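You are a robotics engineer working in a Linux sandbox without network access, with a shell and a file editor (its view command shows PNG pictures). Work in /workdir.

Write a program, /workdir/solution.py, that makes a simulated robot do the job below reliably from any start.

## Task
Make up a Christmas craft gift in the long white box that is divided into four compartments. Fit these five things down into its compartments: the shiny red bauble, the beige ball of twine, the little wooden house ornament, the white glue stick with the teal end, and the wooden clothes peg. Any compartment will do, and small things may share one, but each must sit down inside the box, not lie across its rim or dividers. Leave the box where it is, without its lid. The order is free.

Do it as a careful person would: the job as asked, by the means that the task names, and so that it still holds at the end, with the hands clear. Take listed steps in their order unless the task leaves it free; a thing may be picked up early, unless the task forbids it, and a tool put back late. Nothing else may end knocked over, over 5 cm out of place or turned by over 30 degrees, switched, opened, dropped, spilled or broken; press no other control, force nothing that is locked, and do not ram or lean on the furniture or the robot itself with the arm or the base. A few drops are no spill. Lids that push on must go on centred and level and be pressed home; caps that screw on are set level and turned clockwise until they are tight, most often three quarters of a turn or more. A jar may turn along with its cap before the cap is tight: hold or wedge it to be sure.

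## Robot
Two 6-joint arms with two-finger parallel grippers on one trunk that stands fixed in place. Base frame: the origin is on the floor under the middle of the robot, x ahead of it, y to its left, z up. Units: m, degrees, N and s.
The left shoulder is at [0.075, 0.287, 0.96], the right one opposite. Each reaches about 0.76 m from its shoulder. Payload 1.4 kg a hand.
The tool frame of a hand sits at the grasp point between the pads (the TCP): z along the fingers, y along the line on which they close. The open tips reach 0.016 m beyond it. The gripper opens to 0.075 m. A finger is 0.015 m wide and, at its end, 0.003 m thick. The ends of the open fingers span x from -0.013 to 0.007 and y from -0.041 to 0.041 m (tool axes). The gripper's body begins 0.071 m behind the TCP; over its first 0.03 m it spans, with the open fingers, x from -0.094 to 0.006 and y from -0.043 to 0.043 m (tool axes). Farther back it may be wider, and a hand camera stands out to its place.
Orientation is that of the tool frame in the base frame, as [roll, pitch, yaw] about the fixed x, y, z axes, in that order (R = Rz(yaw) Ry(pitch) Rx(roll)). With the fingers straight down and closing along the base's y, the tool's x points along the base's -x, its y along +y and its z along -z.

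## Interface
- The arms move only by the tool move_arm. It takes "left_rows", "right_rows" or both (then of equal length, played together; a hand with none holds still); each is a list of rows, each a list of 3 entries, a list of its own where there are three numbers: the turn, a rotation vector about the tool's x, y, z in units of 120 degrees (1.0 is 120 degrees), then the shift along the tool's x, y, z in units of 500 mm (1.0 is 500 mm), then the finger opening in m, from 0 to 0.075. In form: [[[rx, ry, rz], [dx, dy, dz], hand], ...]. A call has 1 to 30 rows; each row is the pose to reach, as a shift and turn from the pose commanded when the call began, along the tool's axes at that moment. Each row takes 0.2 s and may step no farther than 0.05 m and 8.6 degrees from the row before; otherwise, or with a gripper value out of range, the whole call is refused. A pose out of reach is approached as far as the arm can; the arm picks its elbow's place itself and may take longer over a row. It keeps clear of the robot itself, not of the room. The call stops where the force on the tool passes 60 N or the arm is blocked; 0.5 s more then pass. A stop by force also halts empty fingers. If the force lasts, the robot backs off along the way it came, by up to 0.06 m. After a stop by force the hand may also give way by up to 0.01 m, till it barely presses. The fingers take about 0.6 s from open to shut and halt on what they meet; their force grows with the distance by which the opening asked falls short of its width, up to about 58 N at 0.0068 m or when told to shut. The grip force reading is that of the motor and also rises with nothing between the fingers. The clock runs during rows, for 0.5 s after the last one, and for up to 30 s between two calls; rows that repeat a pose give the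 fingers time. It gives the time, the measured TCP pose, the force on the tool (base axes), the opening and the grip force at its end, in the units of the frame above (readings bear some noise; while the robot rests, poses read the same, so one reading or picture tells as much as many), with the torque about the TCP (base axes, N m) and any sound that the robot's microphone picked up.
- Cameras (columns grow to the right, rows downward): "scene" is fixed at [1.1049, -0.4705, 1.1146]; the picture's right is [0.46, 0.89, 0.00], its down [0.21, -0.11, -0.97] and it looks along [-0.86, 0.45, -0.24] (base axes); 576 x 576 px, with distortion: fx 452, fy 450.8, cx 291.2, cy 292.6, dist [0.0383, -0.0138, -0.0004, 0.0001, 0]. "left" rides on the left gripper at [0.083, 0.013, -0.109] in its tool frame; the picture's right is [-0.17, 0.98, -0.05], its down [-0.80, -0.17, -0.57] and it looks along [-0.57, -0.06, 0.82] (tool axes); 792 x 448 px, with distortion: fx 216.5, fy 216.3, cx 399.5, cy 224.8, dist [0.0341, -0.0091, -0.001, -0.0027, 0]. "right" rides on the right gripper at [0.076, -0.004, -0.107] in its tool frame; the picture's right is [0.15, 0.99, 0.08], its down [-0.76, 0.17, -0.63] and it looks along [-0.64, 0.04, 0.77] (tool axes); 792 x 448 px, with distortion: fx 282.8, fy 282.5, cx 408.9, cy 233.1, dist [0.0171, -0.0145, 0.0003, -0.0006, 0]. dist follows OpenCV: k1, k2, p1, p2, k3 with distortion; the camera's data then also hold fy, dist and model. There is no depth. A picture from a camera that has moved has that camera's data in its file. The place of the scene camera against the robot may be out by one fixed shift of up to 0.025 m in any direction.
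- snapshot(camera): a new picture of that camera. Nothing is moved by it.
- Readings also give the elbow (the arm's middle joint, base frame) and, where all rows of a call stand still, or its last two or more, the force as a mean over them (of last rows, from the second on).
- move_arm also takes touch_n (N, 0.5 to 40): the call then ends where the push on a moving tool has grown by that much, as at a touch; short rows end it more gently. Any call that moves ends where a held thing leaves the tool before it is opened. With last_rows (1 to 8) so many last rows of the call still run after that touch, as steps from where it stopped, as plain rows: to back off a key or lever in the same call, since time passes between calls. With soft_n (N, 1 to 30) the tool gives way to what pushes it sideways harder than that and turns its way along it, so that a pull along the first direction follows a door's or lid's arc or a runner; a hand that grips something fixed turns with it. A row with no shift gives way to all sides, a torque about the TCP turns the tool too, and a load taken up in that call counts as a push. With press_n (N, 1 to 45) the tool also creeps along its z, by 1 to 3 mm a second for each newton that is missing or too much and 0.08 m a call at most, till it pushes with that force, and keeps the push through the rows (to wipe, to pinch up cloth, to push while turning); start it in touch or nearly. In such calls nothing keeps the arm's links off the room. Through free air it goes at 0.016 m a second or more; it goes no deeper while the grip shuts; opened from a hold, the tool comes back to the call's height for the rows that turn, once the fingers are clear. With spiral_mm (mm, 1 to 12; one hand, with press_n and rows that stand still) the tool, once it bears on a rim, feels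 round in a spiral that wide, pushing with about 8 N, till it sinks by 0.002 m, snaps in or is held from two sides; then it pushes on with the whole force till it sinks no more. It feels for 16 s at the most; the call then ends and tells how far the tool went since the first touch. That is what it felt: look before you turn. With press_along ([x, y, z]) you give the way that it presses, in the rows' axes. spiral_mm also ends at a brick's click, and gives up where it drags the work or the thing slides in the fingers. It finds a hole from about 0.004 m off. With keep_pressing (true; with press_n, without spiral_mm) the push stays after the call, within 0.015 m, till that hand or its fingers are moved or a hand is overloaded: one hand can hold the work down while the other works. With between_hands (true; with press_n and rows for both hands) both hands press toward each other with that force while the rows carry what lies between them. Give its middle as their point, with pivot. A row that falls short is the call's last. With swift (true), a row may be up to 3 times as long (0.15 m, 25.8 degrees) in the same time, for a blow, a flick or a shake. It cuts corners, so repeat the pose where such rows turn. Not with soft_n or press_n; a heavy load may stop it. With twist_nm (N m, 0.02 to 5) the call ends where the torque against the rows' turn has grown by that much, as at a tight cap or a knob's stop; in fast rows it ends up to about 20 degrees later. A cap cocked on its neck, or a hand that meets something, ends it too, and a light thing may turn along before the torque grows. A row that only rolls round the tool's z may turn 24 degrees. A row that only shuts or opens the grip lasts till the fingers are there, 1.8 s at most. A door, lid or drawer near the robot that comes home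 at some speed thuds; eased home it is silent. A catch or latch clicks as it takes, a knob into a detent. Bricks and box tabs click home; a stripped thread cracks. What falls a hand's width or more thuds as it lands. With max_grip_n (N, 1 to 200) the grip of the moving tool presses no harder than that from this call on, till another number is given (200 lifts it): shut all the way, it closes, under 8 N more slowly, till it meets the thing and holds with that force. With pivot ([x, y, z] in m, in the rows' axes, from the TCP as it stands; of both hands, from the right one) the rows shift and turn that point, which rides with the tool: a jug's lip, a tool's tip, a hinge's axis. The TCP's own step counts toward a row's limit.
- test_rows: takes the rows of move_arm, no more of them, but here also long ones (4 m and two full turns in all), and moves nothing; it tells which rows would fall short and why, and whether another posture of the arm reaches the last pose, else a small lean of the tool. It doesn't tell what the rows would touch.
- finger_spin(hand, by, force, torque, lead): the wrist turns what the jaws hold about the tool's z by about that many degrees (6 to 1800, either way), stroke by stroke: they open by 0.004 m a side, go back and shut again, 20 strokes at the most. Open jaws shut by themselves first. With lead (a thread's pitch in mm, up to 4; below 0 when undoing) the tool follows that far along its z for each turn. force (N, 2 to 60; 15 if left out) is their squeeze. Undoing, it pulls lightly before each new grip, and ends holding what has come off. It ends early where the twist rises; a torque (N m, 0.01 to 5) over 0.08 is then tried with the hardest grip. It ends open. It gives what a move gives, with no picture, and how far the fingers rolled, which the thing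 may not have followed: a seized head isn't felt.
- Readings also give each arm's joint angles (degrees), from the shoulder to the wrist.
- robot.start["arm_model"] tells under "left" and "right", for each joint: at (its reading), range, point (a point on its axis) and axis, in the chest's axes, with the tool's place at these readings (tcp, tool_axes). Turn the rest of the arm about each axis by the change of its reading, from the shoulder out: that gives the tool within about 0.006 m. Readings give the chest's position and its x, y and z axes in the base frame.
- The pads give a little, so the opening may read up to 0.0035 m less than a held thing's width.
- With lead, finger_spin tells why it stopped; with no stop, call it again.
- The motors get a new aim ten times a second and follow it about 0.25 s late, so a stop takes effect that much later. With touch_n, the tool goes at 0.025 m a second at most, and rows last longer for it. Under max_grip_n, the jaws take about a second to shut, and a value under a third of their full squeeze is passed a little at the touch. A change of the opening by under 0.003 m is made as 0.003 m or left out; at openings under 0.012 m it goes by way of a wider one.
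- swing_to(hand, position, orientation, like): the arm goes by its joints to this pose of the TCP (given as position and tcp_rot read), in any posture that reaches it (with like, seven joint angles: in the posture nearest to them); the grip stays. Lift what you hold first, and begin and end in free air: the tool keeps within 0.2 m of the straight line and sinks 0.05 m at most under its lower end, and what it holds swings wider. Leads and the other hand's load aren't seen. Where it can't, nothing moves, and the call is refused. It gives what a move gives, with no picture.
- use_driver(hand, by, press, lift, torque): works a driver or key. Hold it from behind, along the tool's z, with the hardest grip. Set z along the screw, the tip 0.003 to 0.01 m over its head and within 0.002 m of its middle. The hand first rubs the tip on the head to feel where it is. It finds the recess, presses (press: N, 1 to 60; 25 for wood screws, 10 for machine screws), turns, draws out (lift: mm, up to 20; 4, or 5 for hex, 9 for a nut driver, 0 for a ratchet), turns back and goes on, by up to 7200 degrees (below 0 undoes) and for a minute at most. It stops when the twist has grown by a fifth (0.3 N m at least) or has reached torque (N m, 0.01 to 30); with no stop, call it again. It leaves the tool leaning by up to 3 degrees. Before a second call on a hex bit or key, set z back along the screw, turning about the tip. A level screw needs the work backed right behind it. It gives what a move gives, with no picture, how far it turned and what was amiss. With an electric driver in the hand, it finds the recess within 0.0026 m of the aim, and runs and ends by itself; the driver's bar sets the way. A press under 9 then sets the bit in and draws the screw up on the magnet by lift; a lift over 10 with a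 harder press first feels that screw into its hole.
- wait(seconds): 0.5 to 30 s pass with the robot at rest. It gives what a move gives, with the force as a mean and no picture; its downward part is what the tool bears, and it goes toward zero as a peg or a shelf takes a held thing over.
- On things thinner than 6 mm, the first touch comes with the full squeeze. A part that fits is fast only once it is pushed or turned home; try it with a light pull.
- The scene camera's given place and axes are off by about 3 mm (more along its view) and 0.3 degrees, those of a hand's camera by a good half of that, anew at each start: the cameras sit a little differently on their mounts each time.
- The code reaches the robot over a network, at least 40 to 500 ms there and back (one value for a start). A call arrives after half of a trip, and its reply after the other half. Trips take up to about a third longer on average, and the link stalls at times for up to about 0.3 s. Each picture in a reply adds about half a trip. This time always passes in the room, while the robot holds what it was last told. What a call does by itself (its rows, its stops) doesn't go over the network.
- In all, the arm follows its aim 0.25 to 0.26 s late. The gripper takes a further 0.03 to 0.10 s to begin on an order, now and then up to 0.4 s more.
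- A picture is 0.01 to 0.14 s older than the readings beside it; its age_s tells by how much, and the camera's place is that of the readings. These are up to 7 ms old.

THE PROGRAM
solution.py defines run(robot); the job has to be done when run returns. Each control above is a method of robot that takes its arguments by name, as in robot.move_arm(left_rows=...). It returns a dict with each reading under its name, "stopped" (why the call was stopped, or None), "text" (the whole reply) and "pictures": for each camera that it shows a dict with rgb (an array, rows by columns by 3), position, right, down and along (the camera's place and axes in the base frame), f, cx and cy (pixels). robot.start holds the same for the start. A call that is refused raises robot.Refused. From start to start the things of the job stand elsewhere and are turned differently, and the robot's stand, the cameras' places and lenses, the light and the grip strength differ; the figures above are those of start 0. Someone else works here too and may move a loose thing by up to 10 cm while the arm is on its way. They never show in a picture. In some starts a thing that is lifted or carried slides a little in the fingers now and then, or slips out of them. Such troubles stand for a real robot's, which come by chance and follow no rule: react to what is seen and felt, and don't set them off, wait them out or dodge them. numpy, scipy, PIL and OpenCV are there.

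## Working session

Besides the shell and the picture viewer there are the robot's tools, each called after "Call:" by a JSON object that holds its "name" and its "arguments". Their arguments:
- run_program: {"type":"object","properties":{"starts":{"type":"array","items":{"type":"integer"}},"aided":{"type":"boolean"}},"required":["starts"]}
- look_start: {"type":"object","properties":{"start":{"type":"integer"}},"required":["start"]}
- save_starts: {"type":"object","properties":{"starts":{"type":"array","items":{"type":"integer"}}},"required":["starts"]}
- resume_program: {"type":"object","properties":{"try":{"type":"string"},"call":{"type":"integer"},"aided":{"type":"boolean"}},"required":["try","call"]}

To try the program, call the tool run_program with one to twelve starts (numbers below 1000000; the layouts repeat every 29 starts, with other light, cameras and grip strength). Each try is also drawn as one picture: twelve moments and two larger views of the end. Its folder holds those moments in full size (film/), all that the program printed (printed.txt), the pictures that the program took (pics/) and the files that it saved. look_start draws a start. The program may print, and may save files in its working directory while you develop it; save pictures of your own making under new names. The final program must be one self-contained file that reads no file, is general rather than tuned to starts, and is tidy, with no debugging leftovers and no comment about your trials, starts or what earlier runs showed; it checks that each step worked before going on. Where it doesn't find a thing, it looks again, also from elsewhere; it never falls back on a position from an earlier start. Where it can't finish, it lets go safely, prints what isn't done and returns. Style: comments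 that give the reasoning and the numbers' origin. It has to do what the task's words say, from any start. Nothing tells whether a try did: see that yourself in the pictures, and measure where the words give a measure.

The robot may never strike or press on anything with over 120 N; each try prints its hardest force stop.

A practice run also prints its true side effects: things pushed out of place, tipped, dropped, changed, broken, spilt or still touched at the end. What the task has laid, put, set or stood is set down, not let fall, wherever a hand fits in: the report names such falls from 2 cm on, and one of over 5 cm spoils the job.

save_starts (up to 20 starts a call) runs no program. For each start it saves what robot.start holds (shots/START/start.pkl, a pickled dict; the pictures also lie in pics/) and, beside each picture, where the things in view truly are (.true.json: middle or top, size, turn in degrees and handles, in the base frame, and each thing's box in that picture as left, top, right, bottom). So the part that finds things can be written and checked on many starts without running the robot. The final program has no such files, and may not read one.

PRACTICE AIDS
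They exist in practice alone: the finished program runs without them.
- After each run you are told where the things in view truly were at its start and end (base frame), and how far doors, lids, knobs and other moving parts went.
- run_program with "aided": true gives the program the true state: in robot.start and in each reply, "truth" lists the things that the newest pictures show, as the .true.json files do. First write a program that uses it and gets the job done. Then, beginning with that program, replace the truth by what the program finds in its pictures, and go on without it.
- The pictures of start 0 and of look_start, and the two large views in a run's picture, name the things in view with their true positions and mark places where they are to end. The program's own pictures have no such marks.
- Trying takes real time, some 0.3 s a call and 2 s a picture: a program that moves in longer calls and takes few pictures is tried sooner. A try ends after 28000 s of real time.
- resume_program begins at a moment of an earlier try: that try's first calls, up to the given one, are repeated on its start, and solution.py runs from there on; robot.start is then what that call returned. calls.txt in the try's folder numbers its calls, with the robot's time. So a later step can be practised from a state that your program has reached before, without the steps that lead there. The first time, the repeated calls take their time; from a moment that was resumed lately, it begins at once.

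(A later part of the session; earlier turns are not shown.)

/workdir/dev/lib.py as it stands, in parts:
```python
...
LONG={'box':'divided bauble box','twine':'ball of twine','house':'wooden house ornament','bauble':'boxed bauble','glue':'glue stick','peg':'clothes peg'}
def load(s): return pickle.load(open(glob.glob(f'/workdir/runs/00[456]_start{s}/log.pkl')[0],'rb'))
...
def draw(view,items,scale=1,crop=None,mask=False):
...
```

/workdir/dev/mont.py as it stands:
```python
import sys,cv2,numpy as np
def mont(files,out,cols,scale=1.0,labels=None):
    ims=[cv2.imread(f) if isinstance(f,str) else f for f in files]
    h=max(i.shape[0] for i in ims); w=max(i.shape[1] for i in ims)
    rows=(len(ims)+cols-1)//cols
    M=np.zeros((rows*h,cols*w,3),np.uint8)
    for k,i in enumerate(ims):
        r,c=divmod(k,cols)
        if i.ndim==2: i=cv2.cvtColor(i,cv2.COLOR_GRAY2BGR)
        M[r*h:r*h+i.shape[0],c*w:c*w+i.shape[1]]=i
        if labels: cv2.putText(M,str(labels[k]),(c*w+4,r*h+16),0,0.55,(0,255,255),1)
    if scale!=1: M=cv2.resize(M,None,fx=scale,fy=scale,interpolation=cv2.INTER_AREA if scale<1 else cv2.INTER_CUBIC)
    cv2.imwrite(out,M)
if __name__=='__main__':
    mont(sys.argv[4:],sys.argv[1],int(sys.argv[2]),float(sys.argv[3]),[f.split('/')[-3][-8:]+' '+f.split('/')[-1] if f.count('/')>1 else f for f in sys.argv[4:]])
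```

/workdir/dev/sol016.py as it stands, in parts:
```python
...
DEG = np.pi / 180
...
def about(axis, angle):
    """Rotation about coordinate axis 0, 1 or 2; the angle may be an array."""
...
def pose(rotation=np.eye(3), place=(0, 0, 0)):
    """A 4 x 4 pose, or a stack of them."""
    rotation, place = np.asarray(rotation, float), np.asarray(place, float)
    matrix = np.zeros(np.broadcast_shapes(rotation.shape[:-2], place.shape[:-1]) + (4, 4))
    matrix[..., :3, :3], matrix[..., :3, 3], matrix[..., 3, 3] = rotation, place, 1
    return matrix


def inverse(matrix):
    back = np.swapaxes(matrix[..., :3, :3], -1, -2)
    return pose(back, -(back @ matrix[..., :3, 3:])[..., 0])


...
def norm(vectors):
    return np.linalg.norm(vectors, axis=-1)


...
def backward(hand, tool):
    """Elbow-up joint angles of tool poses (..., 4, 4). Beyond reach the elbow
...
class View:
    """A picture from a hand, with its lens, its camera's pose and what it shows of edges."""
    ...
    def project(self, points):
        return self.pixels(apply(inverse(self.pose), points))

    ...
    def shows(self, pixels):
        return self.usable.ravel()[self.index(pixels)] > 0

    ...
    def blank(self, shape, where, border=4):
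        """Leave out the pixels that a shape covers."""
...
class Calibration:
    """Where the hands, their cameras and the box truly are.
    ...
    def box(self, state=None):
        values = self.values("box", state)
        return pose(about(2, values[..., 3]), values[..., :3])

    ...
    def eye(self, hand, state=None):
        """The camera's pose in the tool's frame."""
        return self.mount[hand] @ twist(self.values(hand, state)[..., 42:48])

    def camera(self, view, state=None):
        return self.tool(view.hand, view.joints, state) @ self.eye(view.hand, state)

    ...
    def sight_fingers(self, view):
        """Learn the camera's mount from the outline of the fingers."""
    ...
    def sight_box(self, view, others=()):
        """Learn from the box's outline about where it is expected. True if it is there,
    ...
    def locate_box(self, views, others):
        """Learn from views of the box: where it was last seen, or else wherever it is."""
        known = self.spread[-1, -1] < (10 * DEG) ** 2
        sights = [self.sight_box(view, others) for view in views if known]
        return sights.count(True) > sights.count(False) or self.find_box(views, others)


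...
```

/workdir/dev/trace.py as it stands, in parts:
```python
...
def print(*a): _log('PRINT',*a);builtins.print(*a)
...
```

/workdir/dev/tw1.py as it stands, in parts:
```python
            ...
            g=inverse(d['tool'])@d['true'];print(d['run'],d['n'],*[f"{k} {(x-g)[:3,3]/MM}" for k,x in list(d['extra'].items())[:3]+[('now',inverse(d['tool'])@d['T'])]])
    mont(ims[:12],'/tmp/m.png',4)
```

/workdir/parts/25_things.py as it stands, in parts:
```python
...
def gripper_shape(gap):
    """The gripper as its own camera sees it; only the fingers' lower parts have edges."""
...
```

```bash
cd /workdir && cat parts/80_job.py
```

```text
# --------------------------------------------------------------------- scene

TABLE = np.array([(0.25, -0.6), (0.8, 0.6)])  # the part of it that the arms can reach
# A thing seen from near by has a likeness of 0.75 to 1.6, a look-alike mostly under 0.55.
# Less will do to tell that it is still in its place, and a glimpse is worth a closer look.
SURE, LIKELY, STILL_THERE, FAINT = 0.75, 0.6, 0.45, 0.12
NEARBY = 20 * MM  # two sights of a thing that has not moved differ by 10 mm at the most


class Scene:
    """What the pictures have shown: each thing's pose, with the box's pose at that time."""

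    def __init__(self, calibration):
        self.calibration, self.places = calibration, {}

    def note(self, thing, where):
        self.places[thing] = where, self.calibration.box()

    def where(self, thing):
        """What lies in the box has gone along with it. What lies on the table only follows
        the box's height, by which the table's is known."""
        (where, then), now = self.places[thing], self.calibration.box()
        if slot_at((inverse(then) @ where)[:3, 3]) is None:
            return shifted(where, (now - then)[2, 3] * UP)
        return now @ inverse(then) @ where

    def in_box(self, thing):
        return inverse(self.calibration.box()) @ self.where(thing)

    def slot(self, thing):
        return slot_at(self.in_box(thing)[:3, 3]) if thing in self.places else None

    def bodies(self, but=None):
        return [(thing.body, self.where(thing)) for thing in self.places if thing is not but]

    def around(self, thing):
        return [balls_at(self.in_box(other), other.balls) for other in self.places
                if other is not thing]

    def seated(self, thing):
        """Whether a thing is down in a compartment: it reaches the lower half of it, and its
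        body ends within 1 cm of the rim (the twine and the house are nearly as tall)."""
        if self.slot(thing) is None:
            return False
        heights = apply(self.in_box(thing), thing.body.corners)[:, 2] / MM
        return heights.min() < DIVIDER_TOP / 2 and heights.max() < BOX_TOP + 10

    def look(self, arm, fingers=False):
        """Take a picture and learn from it how the hand holds its load."""
        view = arm.look()
        if fingers:
            self.calibration.sight_fingers(view)
        view.pose = self.calibration.eye(arm.hand)
        fingers = gripper_shape(view.gap), pose()
        if arm.load:
            if arm.load is not PEG:  # pegs differ too much in size to tell a slide by
                arm.grasp = in_hand(view, arm.load, arm.grasp, [fingers])
            view.blank(arm.load.body, arm.grasp)
        view.blank(*fingers)
        return view

    def watch(self, arm):
        """A picture, and whether it shows the box where it should be (None: it cannot tell)."""
        view = self.look(arm)
        return view, self.calibration.sight_box(view, self.bodies(arm.load))

    def candidates(self, thing, views, reach, others):
        """Batches of rough poses with their odds. The usual come first: where it was, and
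        the usual way up on the table or the box's floor. A thing that has fallen may also
        lie on another face, or across the dividers or the rim."""
        box = self.calibration.box()
        corners = TABLE if reach is None else self.where(thing)[:2, 3] + [[-reach], [reach]]
        middles = cells(*corners)
        beside = (abs(apply(inverse(box), middles)[:, :2]) - (BOX_X * MM, BOX_Y * MM)).max(1)
        for level in FLOOR, DIVIDER_TOP, BOX_TOP:
            for k, rests in enumerate(thing.rests):
                poses = search(views, thing, middles[(beside < CELL / 2) | (level == FLOOR)],
                               rests, box, level, others)
                if thing in self.places:
                    last = self.where(thing)
                    rest = rests[np.einsum("nij,ij->n", rests[:, :3, :3], last[:3, :3]).argmax()]
                    poses.append(resting(rest, last[:3, 3], box, level))
                yield (0.85 if k or level != FLOOR else 1), poses

    def find(self, thing, views, reach=None, least=LIKELY, enough=SURE):
        """Search views for a thing, within `reach` of its last place or on the whole table,
        till a likeness is enough. Returns the best one, and notes its place if over `least`."""
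        for view in views:
            view.pose = self.calibration.camera(view)
        others = [(BOX, self.calibration.box())] + self.bodies(thing)
        best, found = 0, None
        for odds, poses in self.candidates(thing, views, reach, others):
            for where in poses:
                where = refined(views, thing, where, others)
                score = odds * likeness(views, thing, where, others)
                if score > best:
                    best, found = score, where
            if best > enough:
                break
        if best > least:
            before = self.where(thing) if thing in self.places else None
            self.note(thing, with_loop(views, found, others, before) if thing is BAUBLE else found)
        return best

    def confirm(self, thing, views):
        """Whether views show a thing about where it is expected; they then correct its place."""
        return self.find(thing, views, NEARBY, STILL_THERE) > STILL_THERE


# ----------------------------------------------------------------------- job

# For the left hand (the right one mirrors them): x, y, z, tilt, heading. From 22 cm over
# the table the four lookouts show most of this arm's half of it twice or more.
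PARKED = 0.25, 0.48, 1.02, 0, 0
LOOKOUTS = [(0.34, 0.31, 0.99, 0, 0), (0.48, 0.32, 0.98, 10, 40),
            (0.52, 0.28, 0.98, 18, -5), (0.39, 0.07, 1.0, 0, 0)]
# For what they miss: lookouts farther out, and then nearer in and from the side.
ELSEWHERE = [
    [(0.42, 0.42, 1.0, 10, 10), (0.55, 0.17, 0.98, 22, 10), (0.46, 0.03, 0.98, 15, -40)],
    [(0.28, 0.42, 0.98, 0, 30), (0.3, 0.12, 0.98, 0, -60), (0.44, 0.16, 0.98, 5, -70)]]
FREE_AIR = (0.28, -0.48, 0), (0.6, 0.48, 2)  # between the trunk and the table's decorations
TRIES = 6  # for each thing
AWKWARD, HOPELESS = 10, 60  # risks that stand for an overlap of about 5 and 17 mm


def station(arm, x, y, z, tilt, heading):
    side = SIDE[arm.hand]
    return pointing(arm.hand, np.array([x, side * y, z]), tilt, side * heading)


class Job:
    def __init__(self, robot):
        self.calibration = Calibration(robot.start)
        self.scene = Scene(self.calibration)
        self.arms = {side: Arm(robot, hand, self.calibration) for hand, side in SIDE.items()}
        self.seeds, self.tries = {}, Counter()

    def park(self, but=None):
        for arm in self.arms.values():
            if arm is not but and norm(arm.miss(station(arm, *PARKED))[0]) > 0.04:
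                arm.travel(station(arm, *PARKED))

    def overlook(self, arm, lookouts):
        """Pictures from one arm's lookouts, and whether the box was found in them."""
        self.park(but=arm)
        views = []
        for lookout in lookouts:
            arm.travel(station(arm, *lookout))
            views.insert(0, self.scene.look(arm, fingers=not arm.load))
        return views, self.calibration.locate_box(views, self.scene.bodies(arm.load))

    def vantage(self, arm, thing, views):
        """The tool pose from which the camera sees most of a thing, and not as in `views`."""
        where, box = self.scene.where(thing), self.calibration.box()
        *offsets, tilt, heading = RANDOM.uniform(
            (-0.15, -0.15, 0.14, -15, -90), (0.15, 0.15, 0.22, 35, 90), (1500, 5)).T
        places = np.clip(np.transpose(offsets) + (*where[:2, 3], box[2, 3]), *FREE_AIR)
        tools = pointing(arm.hand, places, tilt, heading)
        joints = self.calibration.joints(arm.hand, tools)
        cameras = tools @ self.calibration.eye(arm.hand)
        eyes, points = cameras[:, None, :3, 3], apply(where, RANDOM.choice(thing.body.corners, 12))
        hidden = np.any([shape.hides(apply(inverse(at), points), apply(inverse(at), eyes))
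                         for shape, at in [(BOX, box)] + self.scene.bodies(thing)], 0)
        framed = arm.view.shows(arm.view.pixels(apply(inverse(cameras), where[:3, 3] + 0.05 * CORE)))
        faults = (hidden.mean(1) + 2 * (~framed).mean(1) + 2 * norm(eyes[:, 0] - where[:3, 3])
                  + sum(ramp(norm(eyes[:, 0] - view.pose[:3, 3]), 0.08, 0) for view in views)
                  + 0.1 * norm(joints - arm.joints) + 5 * (within_reach(joints) < 2 * DEG))
        return tools[faults.argmin()]

    def look_for(self, arm, thing, just_set=False):
        """Find a thing at or near its last place, looking from up to three sides. Where it
        has just been set down, the compartment's walls may leave only a part of it to see."""
        self.park(but=arm)
        arm.opening, views = WIDEST, []
        for _ in range(3):
            arm.travel(self.vantage(arm, thing, views))
            views.append(self.scene.watch(arm)[0])
            # Someone may have moved it by 10 cm, or it has rolled.
            if any(self.scene.find(thing, views[-1:], reach, SURE) > SURE
                   for reach in (CELL, 3 * CELL)):
                return True
        return (self.scene.find(thing, views, 4 * CELL) > LIKELY
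                or just_set and any(self.scene.confirm(thing, [view]) for view in views))

    def recheck(self, arm, things):
        """See whether things in the box have been pushed aside; a hidden one keeps its place."""
        for thing in things:
            if self.scene.find(thing, [arm.view], CELL / 2, SURE) <= SURE:
                arm.travel(self.vantage(arm, thing, [arm.view]))
                self.scene.find(thing, [self.scene.watch(arm)[0]], 3 * CELL, SURE)

    def make_out(self, thing, views, enough):
        """Find a thing in views of the whole table; a doubtful find gets a closer look."""
        known = dict(self.scene.places)
        score = self.scene.find(thing, views, least=FAINT, enough=enough)
        if FAINT < score <= SURE:
            nearer = self.arms[1 if self.scene.where(thing)[1, 3] > 0 else -1]
            if not self.look_for(nearer, thing):
                self.scene.places = known
                return False
        return score > FAINT

    def survey(self, things):
        """Search the whole table for the box and these things, if need be from elsewhere."""
        # The plainest come first: once known, they cannot be taken for the others.
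        things = [thing for thing in (BAUBLE, GLUE, TWINE, HOUSE, PEG) if thing in things]
        box_seen = False
        for lookouts in LOOKOUTS, *ELSEWHERE:
            views, found = zip(*[self.overlook(arm, lookouts) for arm in self.arms.values()])
            if any(found):
                box_seen = True
                # At first, only the usual way up is worth the time.
                enough = FAINT if lookouts is LOOKOUTS else LIKELY
                things = [thing for thing in things
                          if not self.make_out(thing, sum(views, []), enough)]
                if not things:
                    return
        if not box_seen:
            raise Setback("the box is not to be seen")

    def plan(self, things):
        """The planner and way for the next of the things, leaving room for the others."""
        choices = []
        for thing in things:
            planner = Planner(self.calibration, thing, self.scene.where(thing),
                              self.scene.around(thing))
            ways = []
            for hand in SIDE:
                ways.append(planner.search(hand, self.seeds.get((thing, hand), np.zeros((0, 16)))))
                self.seeds[thing, hand] = ways[-1].genes
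            choices.append((planner, Way(*map(np.concatenate, zip(*ways)))))
        # What is awkward to get at waits till its neighbours are out of the way.
        choices.sort(key=lambda choice: max(choice[1].risk.min(), AWKWARD))
        planners, options = zip(*choices)
        first, *later = arrange(options)[1]
        planners[0].reserved = [way.coming for way in later]
        return planners[0], first

    def take(self, arm, planner, way):
        """Close in on a thing, looking at each stage, and grip it."""
        thing, views, poor_sight = planner.thing, [], False
        arm.opening = WIDEST
        arm.travel(way.pick @ pose(place=(0, 0, -0.14)))
        for looks in range(5):
            view = self.scene.watch(arm)[0]
            if self.scene.confirm(thing, [view]):
                views.append(view)
                self.scene.confirm(thing, views)  # all of them together place it best
            elif not poor_sight:
                # It has been moved, or glare or a neighbour spoils the view from this side.
                poor_sight = (self.look_for(arm, thing)
                              and norm((self.scene.where(thing) - planner.where)[:3, 3]) < NEARBY)
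                if not poor_sight:
                    raise Setback("it is not where it was")
            planner.where = self.scene.where(thing)
            way = planner.revise(arm.hand, way)
            arm.opening = way.opening
            top = apply(planner.where, thing.shape.corners)[:, 2].max()
            if arm.reach(drawn_back(way.pick, top + 30 * MM - way.pick[2, 3])) and looks:
                break
        arm.lower(way.pick)
        short = arm.miss(way.pick)[0]
        if norm(short) > 5 * MM:
            raise Setback("the fingers did not get down beside it")
        arm.grip(0, max_grip_n=thing.force)
        width = np.ptp(apply(way.grasp, thing.body.corners)[:, 1])
        if not -8 * MM < arm.gap - width < 5 * MM:  # the pads give by up to 3.5 mm
            arm.grip(way.opening)
            raise Setback("the fingers did not shut on it as they should")
        arm.load, arm.grasp = thing, shifted(way.grasp, short @ way.pick[:3, :3] * (1, 0, 1))
        return way

    def line_up(self, arm, planner, way, aside):
        """Hold the load just over its compartment, and correct by what the camera shows of
        both till nothing is left to correct. Returns the way and the pose to let go at."""
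        limit = way.risk + AWKWARD
        for looks in range(6):
            place = self.calibration.box() @ shifted(way.spot, (aside, 0, 0)) @ inverse(arm.grasp)
            if arm.reach(arm.above(place, (BOX_TOP + 16) * MM)) and looks:
                return way, place
            lost = self.scene.watch(arm)[1] is False
            if lost and not self.overlook(arm, LOOKOUTS)[1]:
                raise Setback("the box is not where it was")
            planner.held, planner.around = (arm.grasp, arm.gap), self.scene.around(arm.load)
            way = planner.revise(arm.hand, way)
            if way.risk > limit:
                raise Setback("it does not fit in as it is held")
        raise Setback("it could not be lined up with its compartment")

    def set_down(self, arm, planner, way):
        """Lower the load into its compartment, and let go only once it is down. If it
        catches on an edge, the next tries aim a little to either side."""
        for aside in 0, 0, -4 * MM, 4 * MM:
            way, place = self.line_up(arm, planner, way, aside)
            arm.lower(place)
            where = arm.tool() @ arm.grasp
            lowest = apply(inverse(self.calibration.box()) @ where, arm.load.body.corners)[:, 2].min()
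            self.calibration.loosen_box(3, 1)  # a graze on the way down shifts the light box
            if lowest < FLOOR * MM + GENTLE_FALL or norm(arm.miss(place)[0]) < 4 * MM:
                self.scene.note(arm.load, where)
                self.let_go(arm)
                return
            arm.rise()
        raise Setback("it did not go down into its compartment")

    def let_go(self, arm):
        """Open just enough to be free of the load, and draw the fingers out."""
        holding, held, arm.load = arm.holds(), arm.gap, None
        # The fingers have little room if they open the compartment's narrow way.
        narrow = abs(arm.tool()[:3, 1] @ self.calibration.box()[:3, 0]) > 0.8
        for _ in range(4 if holding else 0):
            arm.release(held + RELEASE_PLAY + (0 if narrow else LEAST_GRIP_STEP))
            if narrow or arm.gap < arm.opening - 0.5 * MM:
                # Fingers that have opened against two walls would lift the box with them.
                arm.release(arm.gap - LEAST_GRIP_STEP)
            # The pads spring back by 2 mm, and a thing that has settled may take more room.
            if arm.gap > held + 3 * MM and arm.squeeze < 2:
                break
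            arm.lift(drawn_back(arm.tool(), 6 * MM))
        arm.lift(drawn_back(arm.tool(), 45 * MM))
        arm.rise()

    def come_clear(self, arm):
        """After a setback: put what is still held back where it came from, and rise."""
        if arm.load:
            arm.release(0)  # fingers that have only just lost it need time to shut
        if arm.holds():
            with suppress(Setback):
                back = self.scene.where(arm.load) @ inverse(arm.grasp)
                arm.reach(arm.above(back, 30 * MM))
                arm.lower(back)
        if arm.load:
            self.scene.note(arm.load, arm.tool() @ arm.grasp)
        self.let_go(arm)

    def attempt(self, things):
        """Try to put the next of the things in, and see where it is afterwards."""
        planner, way = self.plan(things)
        thing, arm = planner.thing, self.arms[way.side]
        self.tries[thing] += 1
        self.park(but=arm)
        try:
            if way.risk > HOPELESS:
                raise Setback("there is no safe way to take it and put it in")
            self.set_down(arm, planner, self.take(arm, planner, way))
        except Setback as setback:
            print(f"The {thing.name}: {setback}.")
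            self.come_clear(arm)
        if not self.look_for(arm, thing, just_set=self.scene.seated(thing)):
            # What was let go at a compartment's floor may just be hidden by its walls.
            if not self.scene.seated(thing):
                del self.scene.places[thing]
            self.survey([thing])
        elif self.scene.seated(thing):
            # It may have shifted its neighbours; after the last thing, all get a look.
            others = [other for other in THINGS if other is not thing and self.scene.seated(other)]
            near = [other for other in others if self.scene.slot(other) == self.scene.slot(thing)]
            self.recheck(arm, near if self.undone() else others)

    def undone(self):
        return [thing for thing in THINGS if not self.scene.seated(thing)]

    def do(self):
        wanted = self.undone()
        for _ in range(2):  # what was not found may show once the others are out of the way
            if wanted:
                self.survey(wanted)
            while things := [thing for thing in self.undone()
                             if thing in self.scene.places and self.tries[thing] < TRIES]:
                self.attempt(things)
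            wanted = [thing for thing in THINGS if thing not in self.scene.places]
        self.park()


def run(robot):
    job = Job(robot)
    for _ in range(3):
        try:
            for arm in job.arms.values():
                if arm.load:
                    job.come_clear(arm)
            job.do()
            break
        except Setback as setback:
            print(f"Starting afresh: {setback}.")
    for thing in job.undone():
        print(f"Not done: the {thing.name} is not in the box.")
    if not job.undone():
        print("All five things sit in the box's compartments.")
```

```bash
cd /workdir && cat dev/trace.py dev/drop.py dev/build.sh dev/sum.sh dev/seg.sh dev/crops.py dev/ed.py dev/rerun.py; ls dev runs
```

```text
# ---- development tracing (not part of the final program)
import resource,builtins,pickle,time,traceback
np.set_printoptions(precision=1,suppress=True,linewidth=220)
_LOG=open('log.txt','w',buffering=1);_REC=[];_S={'n':0,'pic':0,'t':0,'truth':{}}
def _log(*a):
    m=resource.getrusage(0).ru_maxrss>>10
    if m>_S.get('m',0)+20: _S['m']=m;builtins.print(f"[{_S['n']} {_S['t']:.0f}s] MEM",m,file=_LOG)
    builtins.print(f"[{_S['n']} {_S['t']:.0f}s]",*a,file=_LOG)
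def print(*a): _log('PRINT',*a);builtins.print(*a)
_LONG={'box':'divided bauble box',TWINE:'ball of twine',HOUSE:'wooden house ornament',BAUBLE:'boxed bauble',GLUE:'glue stick',PEG:'clothes peg'}
def _a(T): return f'tilt{np.arccos(-T[2,2]*.9999)/DEG:3.0f} cant{np.arcsin(T[2,1])/DEG:4.0f} lean{np.arctan2(-T[2,0],-T[2,2])/DEG:4.0f}'
def _p(T): return f"{T[:3,3]/MM} rpy{Rotation.from_matrix(T[:3,:3]).as_euler('xyz',degrees=True).round()}"
def _w(w): return f"{'LR'[int(w.side<0)]}{w.slot:.0f} risk {w.risk:.1f} pick {_a(w.pick)} sk{(30*w.genes[6:8]**3).round()} grasp {w.grasp[:3,3]/MM} place {_a(w.spot@inverse(w.grasp))} spot {_p(w.spot)} room {box_room(w.lying,w.slot)/MM:.0f} {box_room(w.coming[len(w.lying):],w.slot)/MM:.0f}"
class _Robot:
    def __init__(s,r): s.r=r;s.start=r.start;s.Refused=r.Refused;_REC.append(r.start);_S['truth'].update({t['name']:t for t in r.start.get('truth',[])})
    def move_arm(s,**k):
        o=s.r.move_arm(**k);_S['n']+=1;_S['t']=o['t'];_S['last']=o;_REC.append({a:b for a,b in o.items() if a not in('truth',) and (a!='text' or o['stopped'])})
        odd={a:b for a,b in o.items() if b and a not in('t','text','truth','pictures') and not a.startswith(('left_','right_','chest')) and 'allow a turn' not in a}
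        if odd:_log('ODD',odd)
        return o
    def snapshot(s,**k):
        if _S['n']>900: raise KeyError('too long')
        o=s.r.snapshot(**k);_S['n']+=1;_S['pic']+=1;_REC.append(o);_S['truth'].update({t['name']:t for t in o.get('truth',[])});return o
def _wrap(owner,name,after):
    f=getattr(owner,name) if owner else globals()[name]
    def g(*a,**k):
        t=time.process_time();r=f(*a,**k);_S['dt']=time.process_time()-t;after(r,*a,**k);return r
    setattr(owner,name,g) if owner else globals().__setitem__(name,g)
def _draw(view,items,name):
    im=cv2.resize(view.rgb[...,::-1],None,fx=1.5,fy=1.5,interpolation=cv2.INTER_CUBIC)
    for sh,T,col in items:
        _,P,px,st=view.outline(sh,T[None])
        for p,s,z in zip(px,st,P[:,2]):
            a=((p-s*.25+.5)*1.5-.5)*16;b=((p+s*.25+.5)*1.5-.5)*16
            if z>.02 and abs(a).max()<1e6: cv2.line(im,tuple(int(x) for x in a),tuple(int(x) for x in b),col,1,cv2.LINE_AA,4)
    cv2.imwrite(name,im)
def _follow(r,s,postures,**k):
    B=inverse(s.calibration.box());T=s.tool();G=postures[-1]
    _log('   mv',s.hand[0],'at',(B@T)[:3,3]/MM,'err',(B@T-B@G)[:3,3]/MM,'F',_S['last'][s.hand+'_ft_force'],f'gap {s.gap/MM:.1f}','trim',s.trim/MM,f'j3 {s.joints[2]/DEG:.0f}')
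def _send(r,s,aims,**k): _AIMS.append((_S['n'],s.hand,np.array(aims),s.aim,s.goal,s.drag,s.joints,s.trim,s.load and s.load.name))
_AIMS=[]
def _look(v,s):
    v.n=_S['n'];_log(f'  pic {v.n}',s.hand,_a(s.tool()))
def _sight(r,s,v,others=()):
    m=np.ravel(v.match(BOX,s.box()[None],others=others))
    _log(f'  box in pic {v.n}',r,f'{m[0]/(m[1]+.01):.2f} seen {m[1]:.2f}',s.state[-4:-1]/MM,round(s.state[-1]/DEG,1));_draw(v,[(BOX,s.box(),(255,0,0))]+[(a,b,(0,255,255)) for a,b in others],f'b{v.n:03d}.jpg')
def _err(cal,th,T):
    t=_S['truth']
    if _LONG['box'] not in t or _LONG[th] not in t: return ''
    b=t[_LONG['box']];B=pose(about(2,b['yaw']*DEG),b['centre'][:2]+[b['centre'][2]-.0328]);E=cal.box()
    if B[:3,0]@E[:3,0]<0:B=B@pose(about(2,np.pi))
    C=th.shape.corners;c=(C.min(0)+C.max(0))/2-(th is HOUSE)*np.array([.003,0,0])
    return f"ERR {(apply(inverse(E)@T,c[None])-apply(inverse(B),np.array([t[_LONG[th]]['centre']])))[0]/MM}"
def _watch(r,s,arm):
    if arm.load:
        v=r[0];T=s.calibration.tool(v.hand,v.joints)@arm.grasp;B=inverse(s.calibration.box())
        _log('  held',arm.load.name,_p(B@T),_err(s.calibration,arm.load,T),'ray',10*unit((B@T-B@v.pose)[:3,3]))
_wrap(Scene,'watch',_watch)
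def _find(r,s,th,views,*a,**k):
    _log(f' find {th.name} {[v.n for v in views]} {a} -> {r:.2f}',*([_p(s.in_box(th)),_err(s.calibration,th,s.where(th))] if th in s.places else []),f"{_S['dt']:.0f}s")
    if th in s.places and len(views)<5:
        for v in views:_draw(v,[(th.shape,s.where(th),(0,255,0))],f'f{v.n:03d}.jpg')
def _inhand(r,v,th,g,f):
    m=np.ravel(v.match(th.body,r[None],blur=.8))
    _log(f'  in hand pic {v.n} {m[0]/(m[1]+.1)/th.outline:.2f} seen {m[1]:.2f} moved',(r-g)[:3,3]/MM,turn_vector(r[:3,:3]@g[:3,:3].T)/DEG);_draw(v,[(th.shape,g,(0,0,255)),(th.shape,r,(0,255,0))],f'h{v.n:03d}.jpg')
_wrap(Arm,'send',_send);_wrap(Arm,'follow',_follow);_wrap(Arm,'look',_look);_wrap(Calibration,'sight_box',_sight);_wrap(Scene,'find',_find);_wrap(None,'in_hand',_inhand)
_wrap(Arm,'lower',lambda r,s,g,*a:_log('  lower',a,'miss',s.miss(g)[0]/MM))
_wrap(Arm,'grip',lambda r,s,o,**k:_log(f'  grip {o/MM:.1f} gap {s.gap/MM:.1f}',_S['last'][s.hand+'_grip_force'],'at',(inverse(s.calibration.box())@s.tool())[:3,3]/MM))
_wrap(Planner,'revise',lambda r,s,h,w,**k:_log(' revise',f"{_S['dt']:.0f}s",_w(r)))
_wrap(None,'arrange',lambda r,o:[_log(f'PLAN {r[0]:.1f}',_w(w)) for w in r[1]])
_wrap(Calibration,'find_box',lambda r,s,*a:_log(' find_box',r,f"{_S['dt']:.0f}s"))
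_run=run
def run(robot):
    t=time.time()
    try:_run(_Robot(robot))
    except Exception: print(traceback.format_exc())
    finally:
        _log(f'END real {time.time()-t:.0f}s cpu {time.process_time():.0f}s pics',_S['pic']);pickle.dump(_AIMS,open('aims.pkl','wb'));pickle.dump(_REC,open('rec.pkl','wb'))

_send0=Arm.send;_DROPPED=Counter();_RNG=np.random.default_rng()
def _dropsend(s,aims,**o):
    if s.load and _DROPPED[s.load]<2 and len(aims)>3:
        _DROPPED[s.load]+=1
        if _DROPPED[s.load]==2 or _RNG.random()<0.35:
            _DROPPED[s.load]=2;k=_RNG.integers(1 if len(aims)==5 else len(aims)//2,len(aims))
            _send0(s,aims[:k]);load,s.load=s.load,None;s.opening=WIDEST
            with suppress(Setback):_send0(s,[(aims[k-1]+aims[k])/2])
            s.release(0);s.load=load
            raise Setback(f'DEV DROP at {(inverse(s.calibration.box())@s.tool())[:3,3]/MM}')
    return _send0(s,aims,**o)
Arm.send=_dropsend
#!/bin/bash
# dev/build.sh [extra files]: solution.py = parts + extras
cd /workdir; cat parts/*.py "$@" > solution.py; python -m py_compile solution.py && wc -l solution.py
#!/bin/bash
for d in /workdir/runs/$1_*; do echo "== $(basename $d)"; grep -h -E "PRINT|ODD" $d/log.txt | grep -v "All five" | sed -E "s/; the commanded pose is now the measured one//g" | cut -c1-150; grep -E " grip " $d/log.txt | awk '{printf "%s/%s/%s ", $4,$6,$7} END {print ""}'; grep -E " find " $d/log.txt | sed -E 's/^\[([0-9]+).* ([a-z]+) \[[0-9, ]+\] \(.*-> ([-0-9.]+).*/\1 \2 \3/' | awk '$3<0.62{printf "%s:%s:%s ", $1,$2,$3} END {print ""}'; done
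#!/bin/bash
# dev/seg.sh run from to : log lines by call number
awk -v a=$2 -v b=$3 '{n=substr($1,2)+0; if(n>=a&&n<=b) print}' /workdir/runs/$1/log.txt | sed 's/  */ /g; s/\[ /[/g; s/\. / /g; s/\.\]/]/g' | cut -c1-${4:-200}
# crops of a named thing in a run's pictures: python dev/crops.py out name run:from:to ...
from lib import *
ims=[]
for a in sys.argv[3:]:
    run_,lo,hi=a.split(':');rec=pickle.load(open(f'/workdir/runs/{run_}/rec.pkl','rb'))
    for n in range(int(lo),min(int(hi)+1,len(rec))):
        r=rec[n]
        if 'left_position' in r: continue
        (h,p),=r['pictures'].items()
        for t in r.get('truth',[]):
            if t['name']==LONG[sys.argv[2]]:
                b=[v for k,v in t.items() if 'box' in k][0];b=b[h] if isinstance(b,dict) else b
                c=np.array([(b[0]+b[2])/2,(b[1]+b[3])/2]);w=max(b[2]-b[0],b[3]-b[1])*0.75+8
                M=np.array([[100/w,0,100-c[0]*100/w],[0,100/w,100-c[1]*100/w]])
                im=cv2.warpAffine(np.ascontiguousarray(p['rgb'][...,::-1]),M,(200,200),flags=cv2.INTER_CUBIC)
                cv2.putText(im,f'{run_[-2:]}:{n}',(2,12),0,.45,(0,255,255));ims.append(im);break
ims=ims[:24];ims+=[ims[0]*0]*(-len(ims)%6)
cv2.imwrite(sys.argv[1],np.vstack([np.hstack(ims[i:i+6]) for i in range(0,len(ims),6)]))
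def ed(f,*pairs):
    import glob
    p=glob.glob(f'/workdir/parts/{f}*')[0] if f[0].isdigit() else f'/workdir/{f}';s=open(p).read()
    for x in pairs:
        assert s.count(x[0])==1,(f,x[0],s.count(x[0]))
        if len(x)==2: s=s.replace(*x)
        else: a=s.index(x[0]);b=s.index(x[1],a);s=s[:a]+x[2]+s[b:]
    open(p,'w').write(s)
# replays a recorded run through a built file: python rerun.py file run
import os; os.environ["OMP_NUM_THREADS"]=os.environ["OPENBLAS_NUM_THREADS"]="1"
import sys,pickle
rec=pickle.load(open(f'/workdir/runs/{sys.argv[2]}/rec.pkl','rb'));src=open(sys.argv[1]).read();d='/tmp/re/'+sys.argv[2];os.makedirs(d,exist_ok=True);os.chdir(d)
exec(src);cv2.setNumThreads(1)
class Fake:
    class Refused(Exception):pass
    start=rec[0];n=0
    def move_arm(s,**k): s.n+=1;assert 'left_position' in rec[s.n];return rec[s.n]
    def snapshot(s,**k): s.n+=1;assert 'left_position' not in rec[s.n];return rec[s.n]
run(Fake())
dev:
aims.py
aims_008_start0.pkl
aims_008_start3.pkl
arm_011_start1.pkl
arm_011_start11.pkl
arm_011_start2.pkl
arm_011_start3.pkl
arm_011_start4.pkl
arm_011_start5.pkl
arm_011_start6.pkl
arm_011_start7.pkl
armdata.py
armerr.pkl
armerr.py
armerr2.py
armerr3.py
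armerr4.py
armerr5.py
armerr6.py
armerr7.py
base0.py
boxfit.pkl
boxfit.py
build.sh
cams.pkl
cams.py
cand
collect.py
cover.py
cover2.py
crops.py
dims.py
drop.py
dump.py
ed.py
exp1.py
exp2.py
exp3.py
exp4.py
fing.py
fing2.py
fix_loop.py
fr1.py
fr2.py
fr3.py
fr4.py
fr5.py
fr6.py
g1.py
g2.py
g3.py
grip.py
house1.py
kin_check.py
lag.py
lag2.py
lag3.py
lag4.py
lag5.py
lib.py
loops.py
m1.png
m2.png
mk_cand.py
mk_loop.py
mont.py
peg0.py
peg1.py
peg10.py
peg2.py
peg3.pkl
peg3.py
peg4.pkl
peg4.py
peg5.py
peg6.py
peg7.py
peg8.py
peg9.py
pegviews.pkl
quiet.py
rect.py
replay.py
rerun.py
seg.sh
shapes0.py
shapes1.py
shapes2.py
smoke.py
sol015.py
sol016.py
sum.sh
t5.py
t6.py
t7.py
t_cal.py
t_cand.py
t_cand2.py
t_cand3.py
t_cand4.py
t_find.py
t_find3.py
t_loop.py
t_loop2.py
t_plan.py
t_plan2.py
t_plan3.py
tr.py
trace.py
tw1.py
tw2.py
tw3.py
v014

runs:
003_start0
004_start0
004_start1
005_start10
005_start11
005_start12
005_start13
005_start2
005_start3
005_start4
005_start5
005_start6
005_start7
005_start8
005_start9
006_start3
007_start0
008_start0
008_start1
008_start3
009_start0
010_start1
010_start2
010_start3
010_start4
011_start1
011_start11
011_start2
011_start3
011_start4
011_start5
011_start6
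011_start7
012_start11
012_start13
012_start15
012_start18
012_start25
012_start3
012_start4
012_start5
012_start6
012_start7
013_start11
013_start7
014_start10
014_start12
014_start13
014_start14
014_start25
014_start5
014_start8
014_start9
015_start16
015_start17
015_start19
015_start20
015_start21
015_start22
016_start17
016_start23
016_start24
016_start26
016_start27
016_start28
017_start26
018_start42
018_start54
018_start62
018_start64
018_start65
018_start67
019_start71
019_start73
019_start76
019_start83
019_start93
019_start94
020_start87
020_start88
020_start89
020_start90
020_start92
020_start95
```

```bash
cd /workdir && dev/build.sh dev/trace.py && cat dev/lib.py | head -40; python - <<'E'
import pickle
rec=pickle.load(open('/workdir/runs/020_start89/rec.pkl','rb'))
for n in range(35,60):
    r=rec[n]
    if 'left_position' in r: continue
    print(n,[t for t in r.get('truth',[]) if 'peg' in t['name']])
E
```

```text
1922 solution.py
import os; os.environ["OMP_NUM_THREADS"]=os.environ["OPENBLAS_NUM_THREADS"]="1"
import sys,glob,pickle,time,os
sys.path.insert(0,'/workdir/dev')
for _f in sorted(glob.glob('/workdir/parts/*.py')): exec(compile(open(_f).read(),_f,'exec'))
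from mont import mont
np.set_printoptions(precision=2,suppress=True,linewidth=200)
cv2.setNumThreads(1)
LONG={'box':'divided bauble box','twine':'ball of twine','house':'wooden house ornament','bauble':'boxed bauble','glue':'glue stick','peg':'clothes peg'}
def load(s): return pickle.load(open(glob.glob(f'/workdir/runs/00[456]_start{s}/log.pkl')[0],'rb'))
def readp(r,h): return pose(Rotation.from_euler('xyz',r[h+'_tcp_rot'],degrees=True).as_matrix(),r[h+'_position'])
def boxpose(t): return pose(about(2,t['yaw']*DEG),t['centre'][:2]+[(t['foot_top_z'][0]+t['centre'][2]-0.033)/2])
def draw(view,items,scale=1,crop=None,mask=False):
    im=view.rgb[...,::-1].copy()
    if mask: im[view.usable==0]//=2
    o=np.zeros(2)
    if crop is not None:
        c,r=crop; o=np.round(np.array(c)-r); im=cv2.warpAffine(im,np.float32([[1,0,-o[0]],[0,1,-o[1]]]),(2*r,2*r))
    im=cv2.resize(im,None,fx=scale,fy=scale,interpolation=cv2.INTER_CUBIC)
    for sh,T,col in items:
        _,P,px,st=view.outline(sh,T[None])
        for p,s,z in zip(px,st,P[:,2]):
            if z<0.02: continue
            a=((p-s*.25-o+.5)*scale-.5)*16; b=((p+s*.25-o+.5)*scale-.5)*16
            if abs(a).max()<1e6: cv2.line(im,tuple(int(x) for x in a),tuple(int(x) for x in b),col,1,cv2.LINE_AA,4)
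    return im
def cview(s,i,d,_c={}):
    if not _c:_c['c']=pickle.load(open('/workdir/dev/cams.pkl','rb'));_c['b']=pickle.load(open('/workdir/dev/boxfit.pkl','rb'))
    v=View(d['log'][i]['pic']);v.pose=_c['c'][s][i];v.usable=_c['b'][s][i][4].copy();return v
def tru(d,i,n):
    for j in list(range(i,-1,-1)):
        for t in d['log'][j]['truth']:
            if t['name']==LONG[n]: return t
    return d['truth'][LONG[n]]
TH=dict(bauble=BAUBLE,twine=TWINE,glue=GLUE,house=HOUSE,peg=PEG)
def tpose2(t,n,z):
    T=pose(about(2,(t['yaw']+dict(glue=90,house=-30).get(n,0))*DEG),t['centre'][:2]+[z])
    return T@pose(place=(dict(bauble=-0.023,house=-0.002).get(n,0),0,0))@TH[n].rests[0][0]
38 [{'name': 'clothes peg', 'centre': [0.357, -0.123, 0.764], 'size': [0.072, 0.012, 0.01], 'yaw': 105.0, 'tilt': 90, 'foot_top_z': [0.758, 0.771]}]
40 [{'name': 'clothes peg', 'centre': [0.357, -0.123, 0.764], 'size': [0.072, 0.012, 0.01], 'yaw': 105.0, 'tilt': 90, 'foot_top_z': [0.758, 0.771]}]
42 [{'name': 'clothes peg', 'centre': [0.357, -0.123, 0.764], 'size': [0.072, 0.012, 0.01], 'yaw': 105.0, 'tilt': 90, 'foot_top_z': [0.758, 0.771]}]
45 [{'name': 'clothes peg', 'centre': [0.357, -0.123, 0.764], 'size': [0.072, 0.012, 0.01], 'yaw': 105.0, 'tilt': 90, 'foot_top_z': [0.758, 0.771]}]
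47 [{'name': 'clothes peg', 'centre': [0.357, -0.123, 0.764], 'size': [0.072, 0.012, 0.01], 'yaw': 105.0, 'tilt': 90, 'foot_top_z': [0.758, 0.771]}]
49 [{'name': 'clothes peg', 'centre': [0.357, -0.123, 0.764], 'size': [0.072, 0.012, 0.01], 'yaw': 105.0, 'tilt': 90, 'foot_top_z': [0.758, 0.771]}]
51 [{'name': 'clothes peg', 'centre': [0.357, -0.123, 0.764], 'size': [0.072, 0.012, 0.01], 'yaw': 105.0, 'tilt': 90, 'foot_top_z': [0.758, 0.771]}]
54 [{'name': 'clothes peg', 'centre': [0.357, -0.123, 0.764], 'size': [0.072, 0.012, 0.01], 'yaw': 105.0, 'tilt': 90, 'foot_top_z': [0.758, 0.771]}]
56 [{'name': 'clothes peg', 'centre': [0.357, -0.123, 0.764], 'size': [0.072, 0.012, 0.01], 'yaw': 105.0, 'tilt': 90, 'foot_top_z': [0.758, 0.771]}]
58 [{'name': 'clothes peg', 'centre': [0.357, -0.123, 0.764], 'size': [0.072, 0.012, 0.01], 'yaw': 105.0, 'tilt': 90, 'foot_top_z': [0.758, 0.771]}]
```

```bash
cd /workdir/dev && cat > offl.py <<'E'
# offline calibration of a recorded run: yields (n, view, calibration, truth)
from lib import *
def offline(run_,upto=10**9):
    rec=pickle.load(open(f'/workdir/runs/{run_}/rec.pkl','rb'));cal=Calibration(rec[0]);last=rec[0];batch=[];truth={t['name']:t for t in rec[0].get('truth',[])};k=0
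    for n,r in enumerate(rec[1:upto+1],1):
        if 'left_position' in r: last=r;continue
        (h,p),=r['pictures'].items();truth={**truth,**{t['name']:t for t in r.get('truth',[])}}
        v=View(p,h,last[h+'_finger_gap']);v.joints=backward(h,v.pose@inverse(cal.mount[h]));v.n=n;k+=1
        if k<=8: cal.sight_fingers(v)
        v.pose=cal.eye(h);v.blank(gripper_shape(v.gap),pose())
        if k<=8:
            batch.insert(0,v)
            if k%4==0: cal.locate_box(batch,[]);batch=[]
            continue
        cal.sight_box(v);v.pose=cal.camera(v);v.listed=[t['name'] for t in r.get('truth',[])]
        yield n,v,cal,truth
def truth_frame(cal,truth):
    b=truth[LONG['box']];B=pose(about(2,b['yaw']*DEG),b['centre'][:2]+[b['centre'][2]-.0328]);E=cal.box()
    if B[:3,0]@E[:3,0]<0:B=B@pose(about(2,np.pi))
    return E@inverse(B)
E
cat > side1.py <<'E'
from offl import *
out=[];ims=[]
for run_,lo,hi in (('020_start89',35,100),('020_start92',54,120),('020_start95',36,100)):
    for n,v,cal,truth in offline(run_,hi):
        if n<lo or LONG['peg'] not in v.listed: continue
        t=truth[LONG['peg']];T=truth_frame(cal,truth)@pose(about(2,t['yaw']*DEG)@about(0,90*DEG),t['centre'])
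        c=v.project(T[None,:3,3])[0];d=norm((T-v.pose)[:3,3])
        if not v.shows(c) or d>.45: continue
        print(run_,n,t,d)
        v.fields={};v.colours={};out.append((run_,n,v,T,cal.box()))
        r=int(v.focal[0]*.06/d);im=cv2.resize(draw(v,[],1,(c,r)),(240,240),interpolation=cv2.INTER_CUBIC);cv2.putText(im,f'{run_[-2:]}:{n} {d:.2f}',(2,12),0,.45,(0,255,255));ims.append(im)
pickle.dump(out,open('side1.pkl','wb'))
ims=ims[:24];ims+=[ims[0]*0]*(-len(ims)%6)
cv2.imwrite('/tmp/m.png',np.vstack([np.hstack(ims[i:i+6]) for i in range(0,len(ims),6)]))
E
time python side1.py | cut -c1-190
```

```text
020_start89 51 {'name': 'clothes peg', 'centre': [0.357, -0.123, 0.764], 'size': [0.072, 0.012, 0.01], 'yaw': 105.0, 'tilt': 90, 'foot_top_z': [0.758, 0.771]} 0.39731103590194755
020_start89 54 {'name': 'clothes peg', 'centre': [0.357, -0.123, 0.764], 'size': [0.072, 0.012, 0.01], 'yaw': 105.0, 'tilt': 90, 'foot_top_z': [0.758, 0.771]} 0.40214869681844106
020_start89 60 {'name': 'clothes peg', 'centre': [0.357, -0.123, 0.764], 'size': [0.072, 0.012, 0.01], 'yaw': 105.0, 'tilt': 90, 'foot_top_z': [0.758, 0.771]} 0.34285781150468764
020_start89 67 {'name': 'clothes peg', 'centre': [0.357, -0.123, 0.764], 'size': [0.072, 0.012, 0.01], 'yaw': 105.0, 'tilt': 90, 'foot_top_z': [0.758, 0.771]} 0.37309882592144417
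020_start89 70 {'name': 'clothes peg', 'centre': [0.357, -0.123, 0.764], 'size': [0.072, 0.012, 0.01], 'yaw': 105.0, 'tilt': 90, 'foot_top_z': [0.758, 0.771]} 0.4424442094524941
020_start89 84 {'name': 'clothes peg', 'centre': [0.357, -0.123, 0.764], 'size': [0.072, 0.012, 0.01], 'yaw': 105.0, 'tilt': 90, 'foot_top_z': [0.758, 0.771]} 0.4474048048316797
020_start89 86 {'name': 'clothes peg', 'centre': [0.357, -0.123, 0.764], 'size': [0.072, 0.012, 0.01], 'yaw': 105.0, 'tilt': 90, 'foot_top_z': [0.758, 0.771]} 0.3454657387359158
020_start89 88 {'name': 'clothes peg', 'centre': [0.357, -0.123, 0.764], 'size': [0.072, 0.012, 0.01], 'yaw': 105.0, 'tilt': 90, 'foot_top_z': [0.758, 0.771]} 0.34934516022580675
020_start92 57 {'name': 'clothes peg', 'centre': [0.434, -0.187, 0.766], 'size': [0.069, 0.012, 0.01], 'yaw': -129.0, 'tilt': 90, 'foot_top_z': [0.76, 0.772]} 0.24399819207691154
020_start92 59 {'name': 'clothes peg', 'centre': [0.434, -0.187, 0.766], 'size': [0.069, 0.012, 0.01], 'yaw': -129.0, 'tilt': 90, 'foot_top_z': [0.76, 0.772]} 0.2816179042494976
020_start92 61 {'name': 'clothes peg', 'centre': [0.434, -0.187, 0.766], 'size': [0.069, 0.012, 0.01], 'yaw': -129.0, 'tilt': 90, 'foot_top_z': [0.76, 0.772]} 0.22383554222395902
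020_start92 70 {'name': 'clothes peg', 'centre': [0.434, -0.187, 0.766], 'size': [0.069, 0.012, 0.01], 'yaw': -129.0, 'tilt': 90, 'foot_top_z': [0.76, 0.772]} 0.42092445372973136
020_start92 73 {'name': 'clothes peg', 'centre': [0.434, -0.187, 0.766], 'size': [0.069, 0.012, 0.01], 'yaw': -129.0, 'tilt': 90, 'foot_top_z': [0.76, 0.772]} 0.39345080240957453
020_start92 79 {'name': 'clothes peg', 'centre': [0.434, -0.187, 0.766], 'size': [0.069, 0.012, 0.01], 'yaw': -129.0, 'tilt': 90, 'foot_top_z': [0.76, 0.772]} 0.3690437016255413
020_start92 86 {'name': 'clothes peg', 'centre': [0.434, -0.187, 0.766], 'size': [0.069, 0.012, 0.01], 'yaw': -129.0, 'tilt': 90, 'foot_top_z': [0.76, 0.772]} 0.40581510024009126
020_start92 89 {'name': 'clothes peg', 'centre': [0.434, -0.187, 0.766], 'size': [0.069, 0.012, 0.01], 'yaw': -129.0, 'tilt': 90, 'foot_top_z': [0.76, 0.772]} 0.4068864100429867
020_start92 103 {'name': 'clothes peg', 'centre': [0.434, -0.187, 0.766], 'size': [0.069, 0.012, 0.01], 'yaw': -129.0, 'tilt': 90, 'foot_top_z': [0.76, 0.772]} 0.4373109345223505
020_start92 105 {'name': 'clothes peg', 'centre': [0.434, -0.187, 0.766], 'size': [0.069, 0.012, 0.01], 'yaw': -129.0, 'tilt': 90, 'foot_top_z': [0.76, 0.772]} 0.360126076727711
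020_start92 107 {'name': 'clothes peg', 'centre': [0.434, -0.187, 0.766], 'size': [0.069, 0.012, 0.01], 'yaw': -129.0, 'tilt': 90, 'foot_top_z': [0.76, 0.772]} 0.32101168205337344
020_start92 109 {'name': 'clothes peg', 'centre': [0.434, -0.187, 0.766], 'size': [0.069, 0.012, 0.01], 'yaw': -129.0, 'tilt': 90, 'foot_top_z': [0.76, 0.772]} 0.29574818999996455
020_start92 117 {'name': 'clothes peg', 'centre': [0.434, -0.187, 0.766], 'size': [0.069, 0.012, 0.01], 'yaw': -129.0, 'tilt': 90, 'foot_top_z': [0.76, 0.772]} 0.21205910536957703
020_start95 39 {'name': 'clothes peg', 'centre': [0.515, -0.072, 0.774], 'size': [0.077, 0.013, 0.011], 'yaw': -68.0, 'tilt': 90, 'foot_top_z': [0.768, 0.781]} 0.28875784891211426
020_start95 41 {'name': 'clothes peg', 'centre': [0.515, -0.072, 0.774], 'size': [0.077, 0.013, 0.011], 'yaw': -68.0, 'tilt': 90, 'foot_top_z': [0.768, 0.781]} 0.2828765211893972
020_start95 43 {'name': 'clothes peg', 'centre': [0.515, -0.072, 0.774], 'size': [0.077, 0.013, 0.011], 'yaw': -68.0, 'tilt': 90, 'foot_top_z': [0.768, 0.781]} 0.30409503932590076
020_start95 51 {'name': 'clothes peg', 'centre': [0.515, -0.072, 0.774], 'size': [0.077, 0.013, 0.011], 'yaw': -68.0, 'tilt': 90, 'foot_top_z': [0.768, 0.781]} 0.3959190708987129
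020_start95 58 {'name': 'clothes peg', 'centre': [0.515, -0.072, 0.774], 'size': [0.077, 0.013, 0.011], 'yaw': -68.0, 'tilt': 90, 'foot_top_z': [0.768, 0.781]} 0.36923363816368915
020_start95 60 {'name': 'clothes peg', 'centre': [0.515, -0.072, 0.774], 'size': [0.077, 0.013, 0.011], 'yaw': -68.0, 'tilt': 90, 'foot_top_z': [0.768, 0.781]} 0.3780873963797205
020_start95 67 {'name': 'clothes peg', 'centre': [0.515, -0.072, 0.774], 'size': [0.077, 0.013, 0.011], 'yaw': -68.0, 'tilt': 90, 'foot_top_z': [0.768, 0.781]} 0.3481948677238415
020_start95 72 {'name': 'clothes peg', 'centre': [0.515, -0.072, 0.774], 'size': [0.077, 0.013, 0.011], 'yaw': -68.0, 'tilt': 90, 'foot_top_z': [0.768, 0.781]} 0.29709995933404904
020_start95 74 {'name': 'clothes peg', 'centre': [0.515, -0.072, 0.774], 'size': [0.077, 0.013, 0.011], 'yaw': -68.0, 'tilt': 90, 'foot_top_z': [0.768, 0.781]} 0.30298847806178675
020_start95 81 {'name': 'clothes peg', 'centre': [0.515, -0.072, 0.774], 'size': [0.077, 0.013, 0.011], 'yaw': -68.0, 'tilt': 90, 'foot_top_z': [0.768, 0.781]} 0.4405035629167659
020_start95 86 {'name': 'clothes peg', 'centre': [0.515, -0.072, 0.774], 'size': [0.077, 0.013, 0.011], 'yaw': -68.0, 'tilt': 90, 'foot_top_z': [0.768, 0.781]} 0.4067569265972609
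020_start95 88 {'name': 'clothes peg', 'centre': [0.515, -0.072, 0.774], 'size': [0.077, 0.013, 0.011], 'yaw': -68.0, 'tilt': 90, 'foot_top_z': [0.768, 0.781]} 0.3577312465893793
020_start95 90 {'name': 'clothes peg', 'centre': [0.515, -0.072, 0.774], 'size': [0.077, 0.013, 0.011], 'yaw': -68.0, 'tilt': 90, 'foot_top_z': [0.768, 0.781]} 0.28794192898426696
020_start95 96 {'name': 'clothes peg', 'centre': [0.515, -0.072, 0.774], 'size': [0.077, 0.013, 0.011], 'yaw': -68.0, 'tilt': 90, 'foot_top_z': [0.768, 0.781]} 0.2246759309129598
real	0m51.064s
user	0m47.480s
sys	0m3.502s
```

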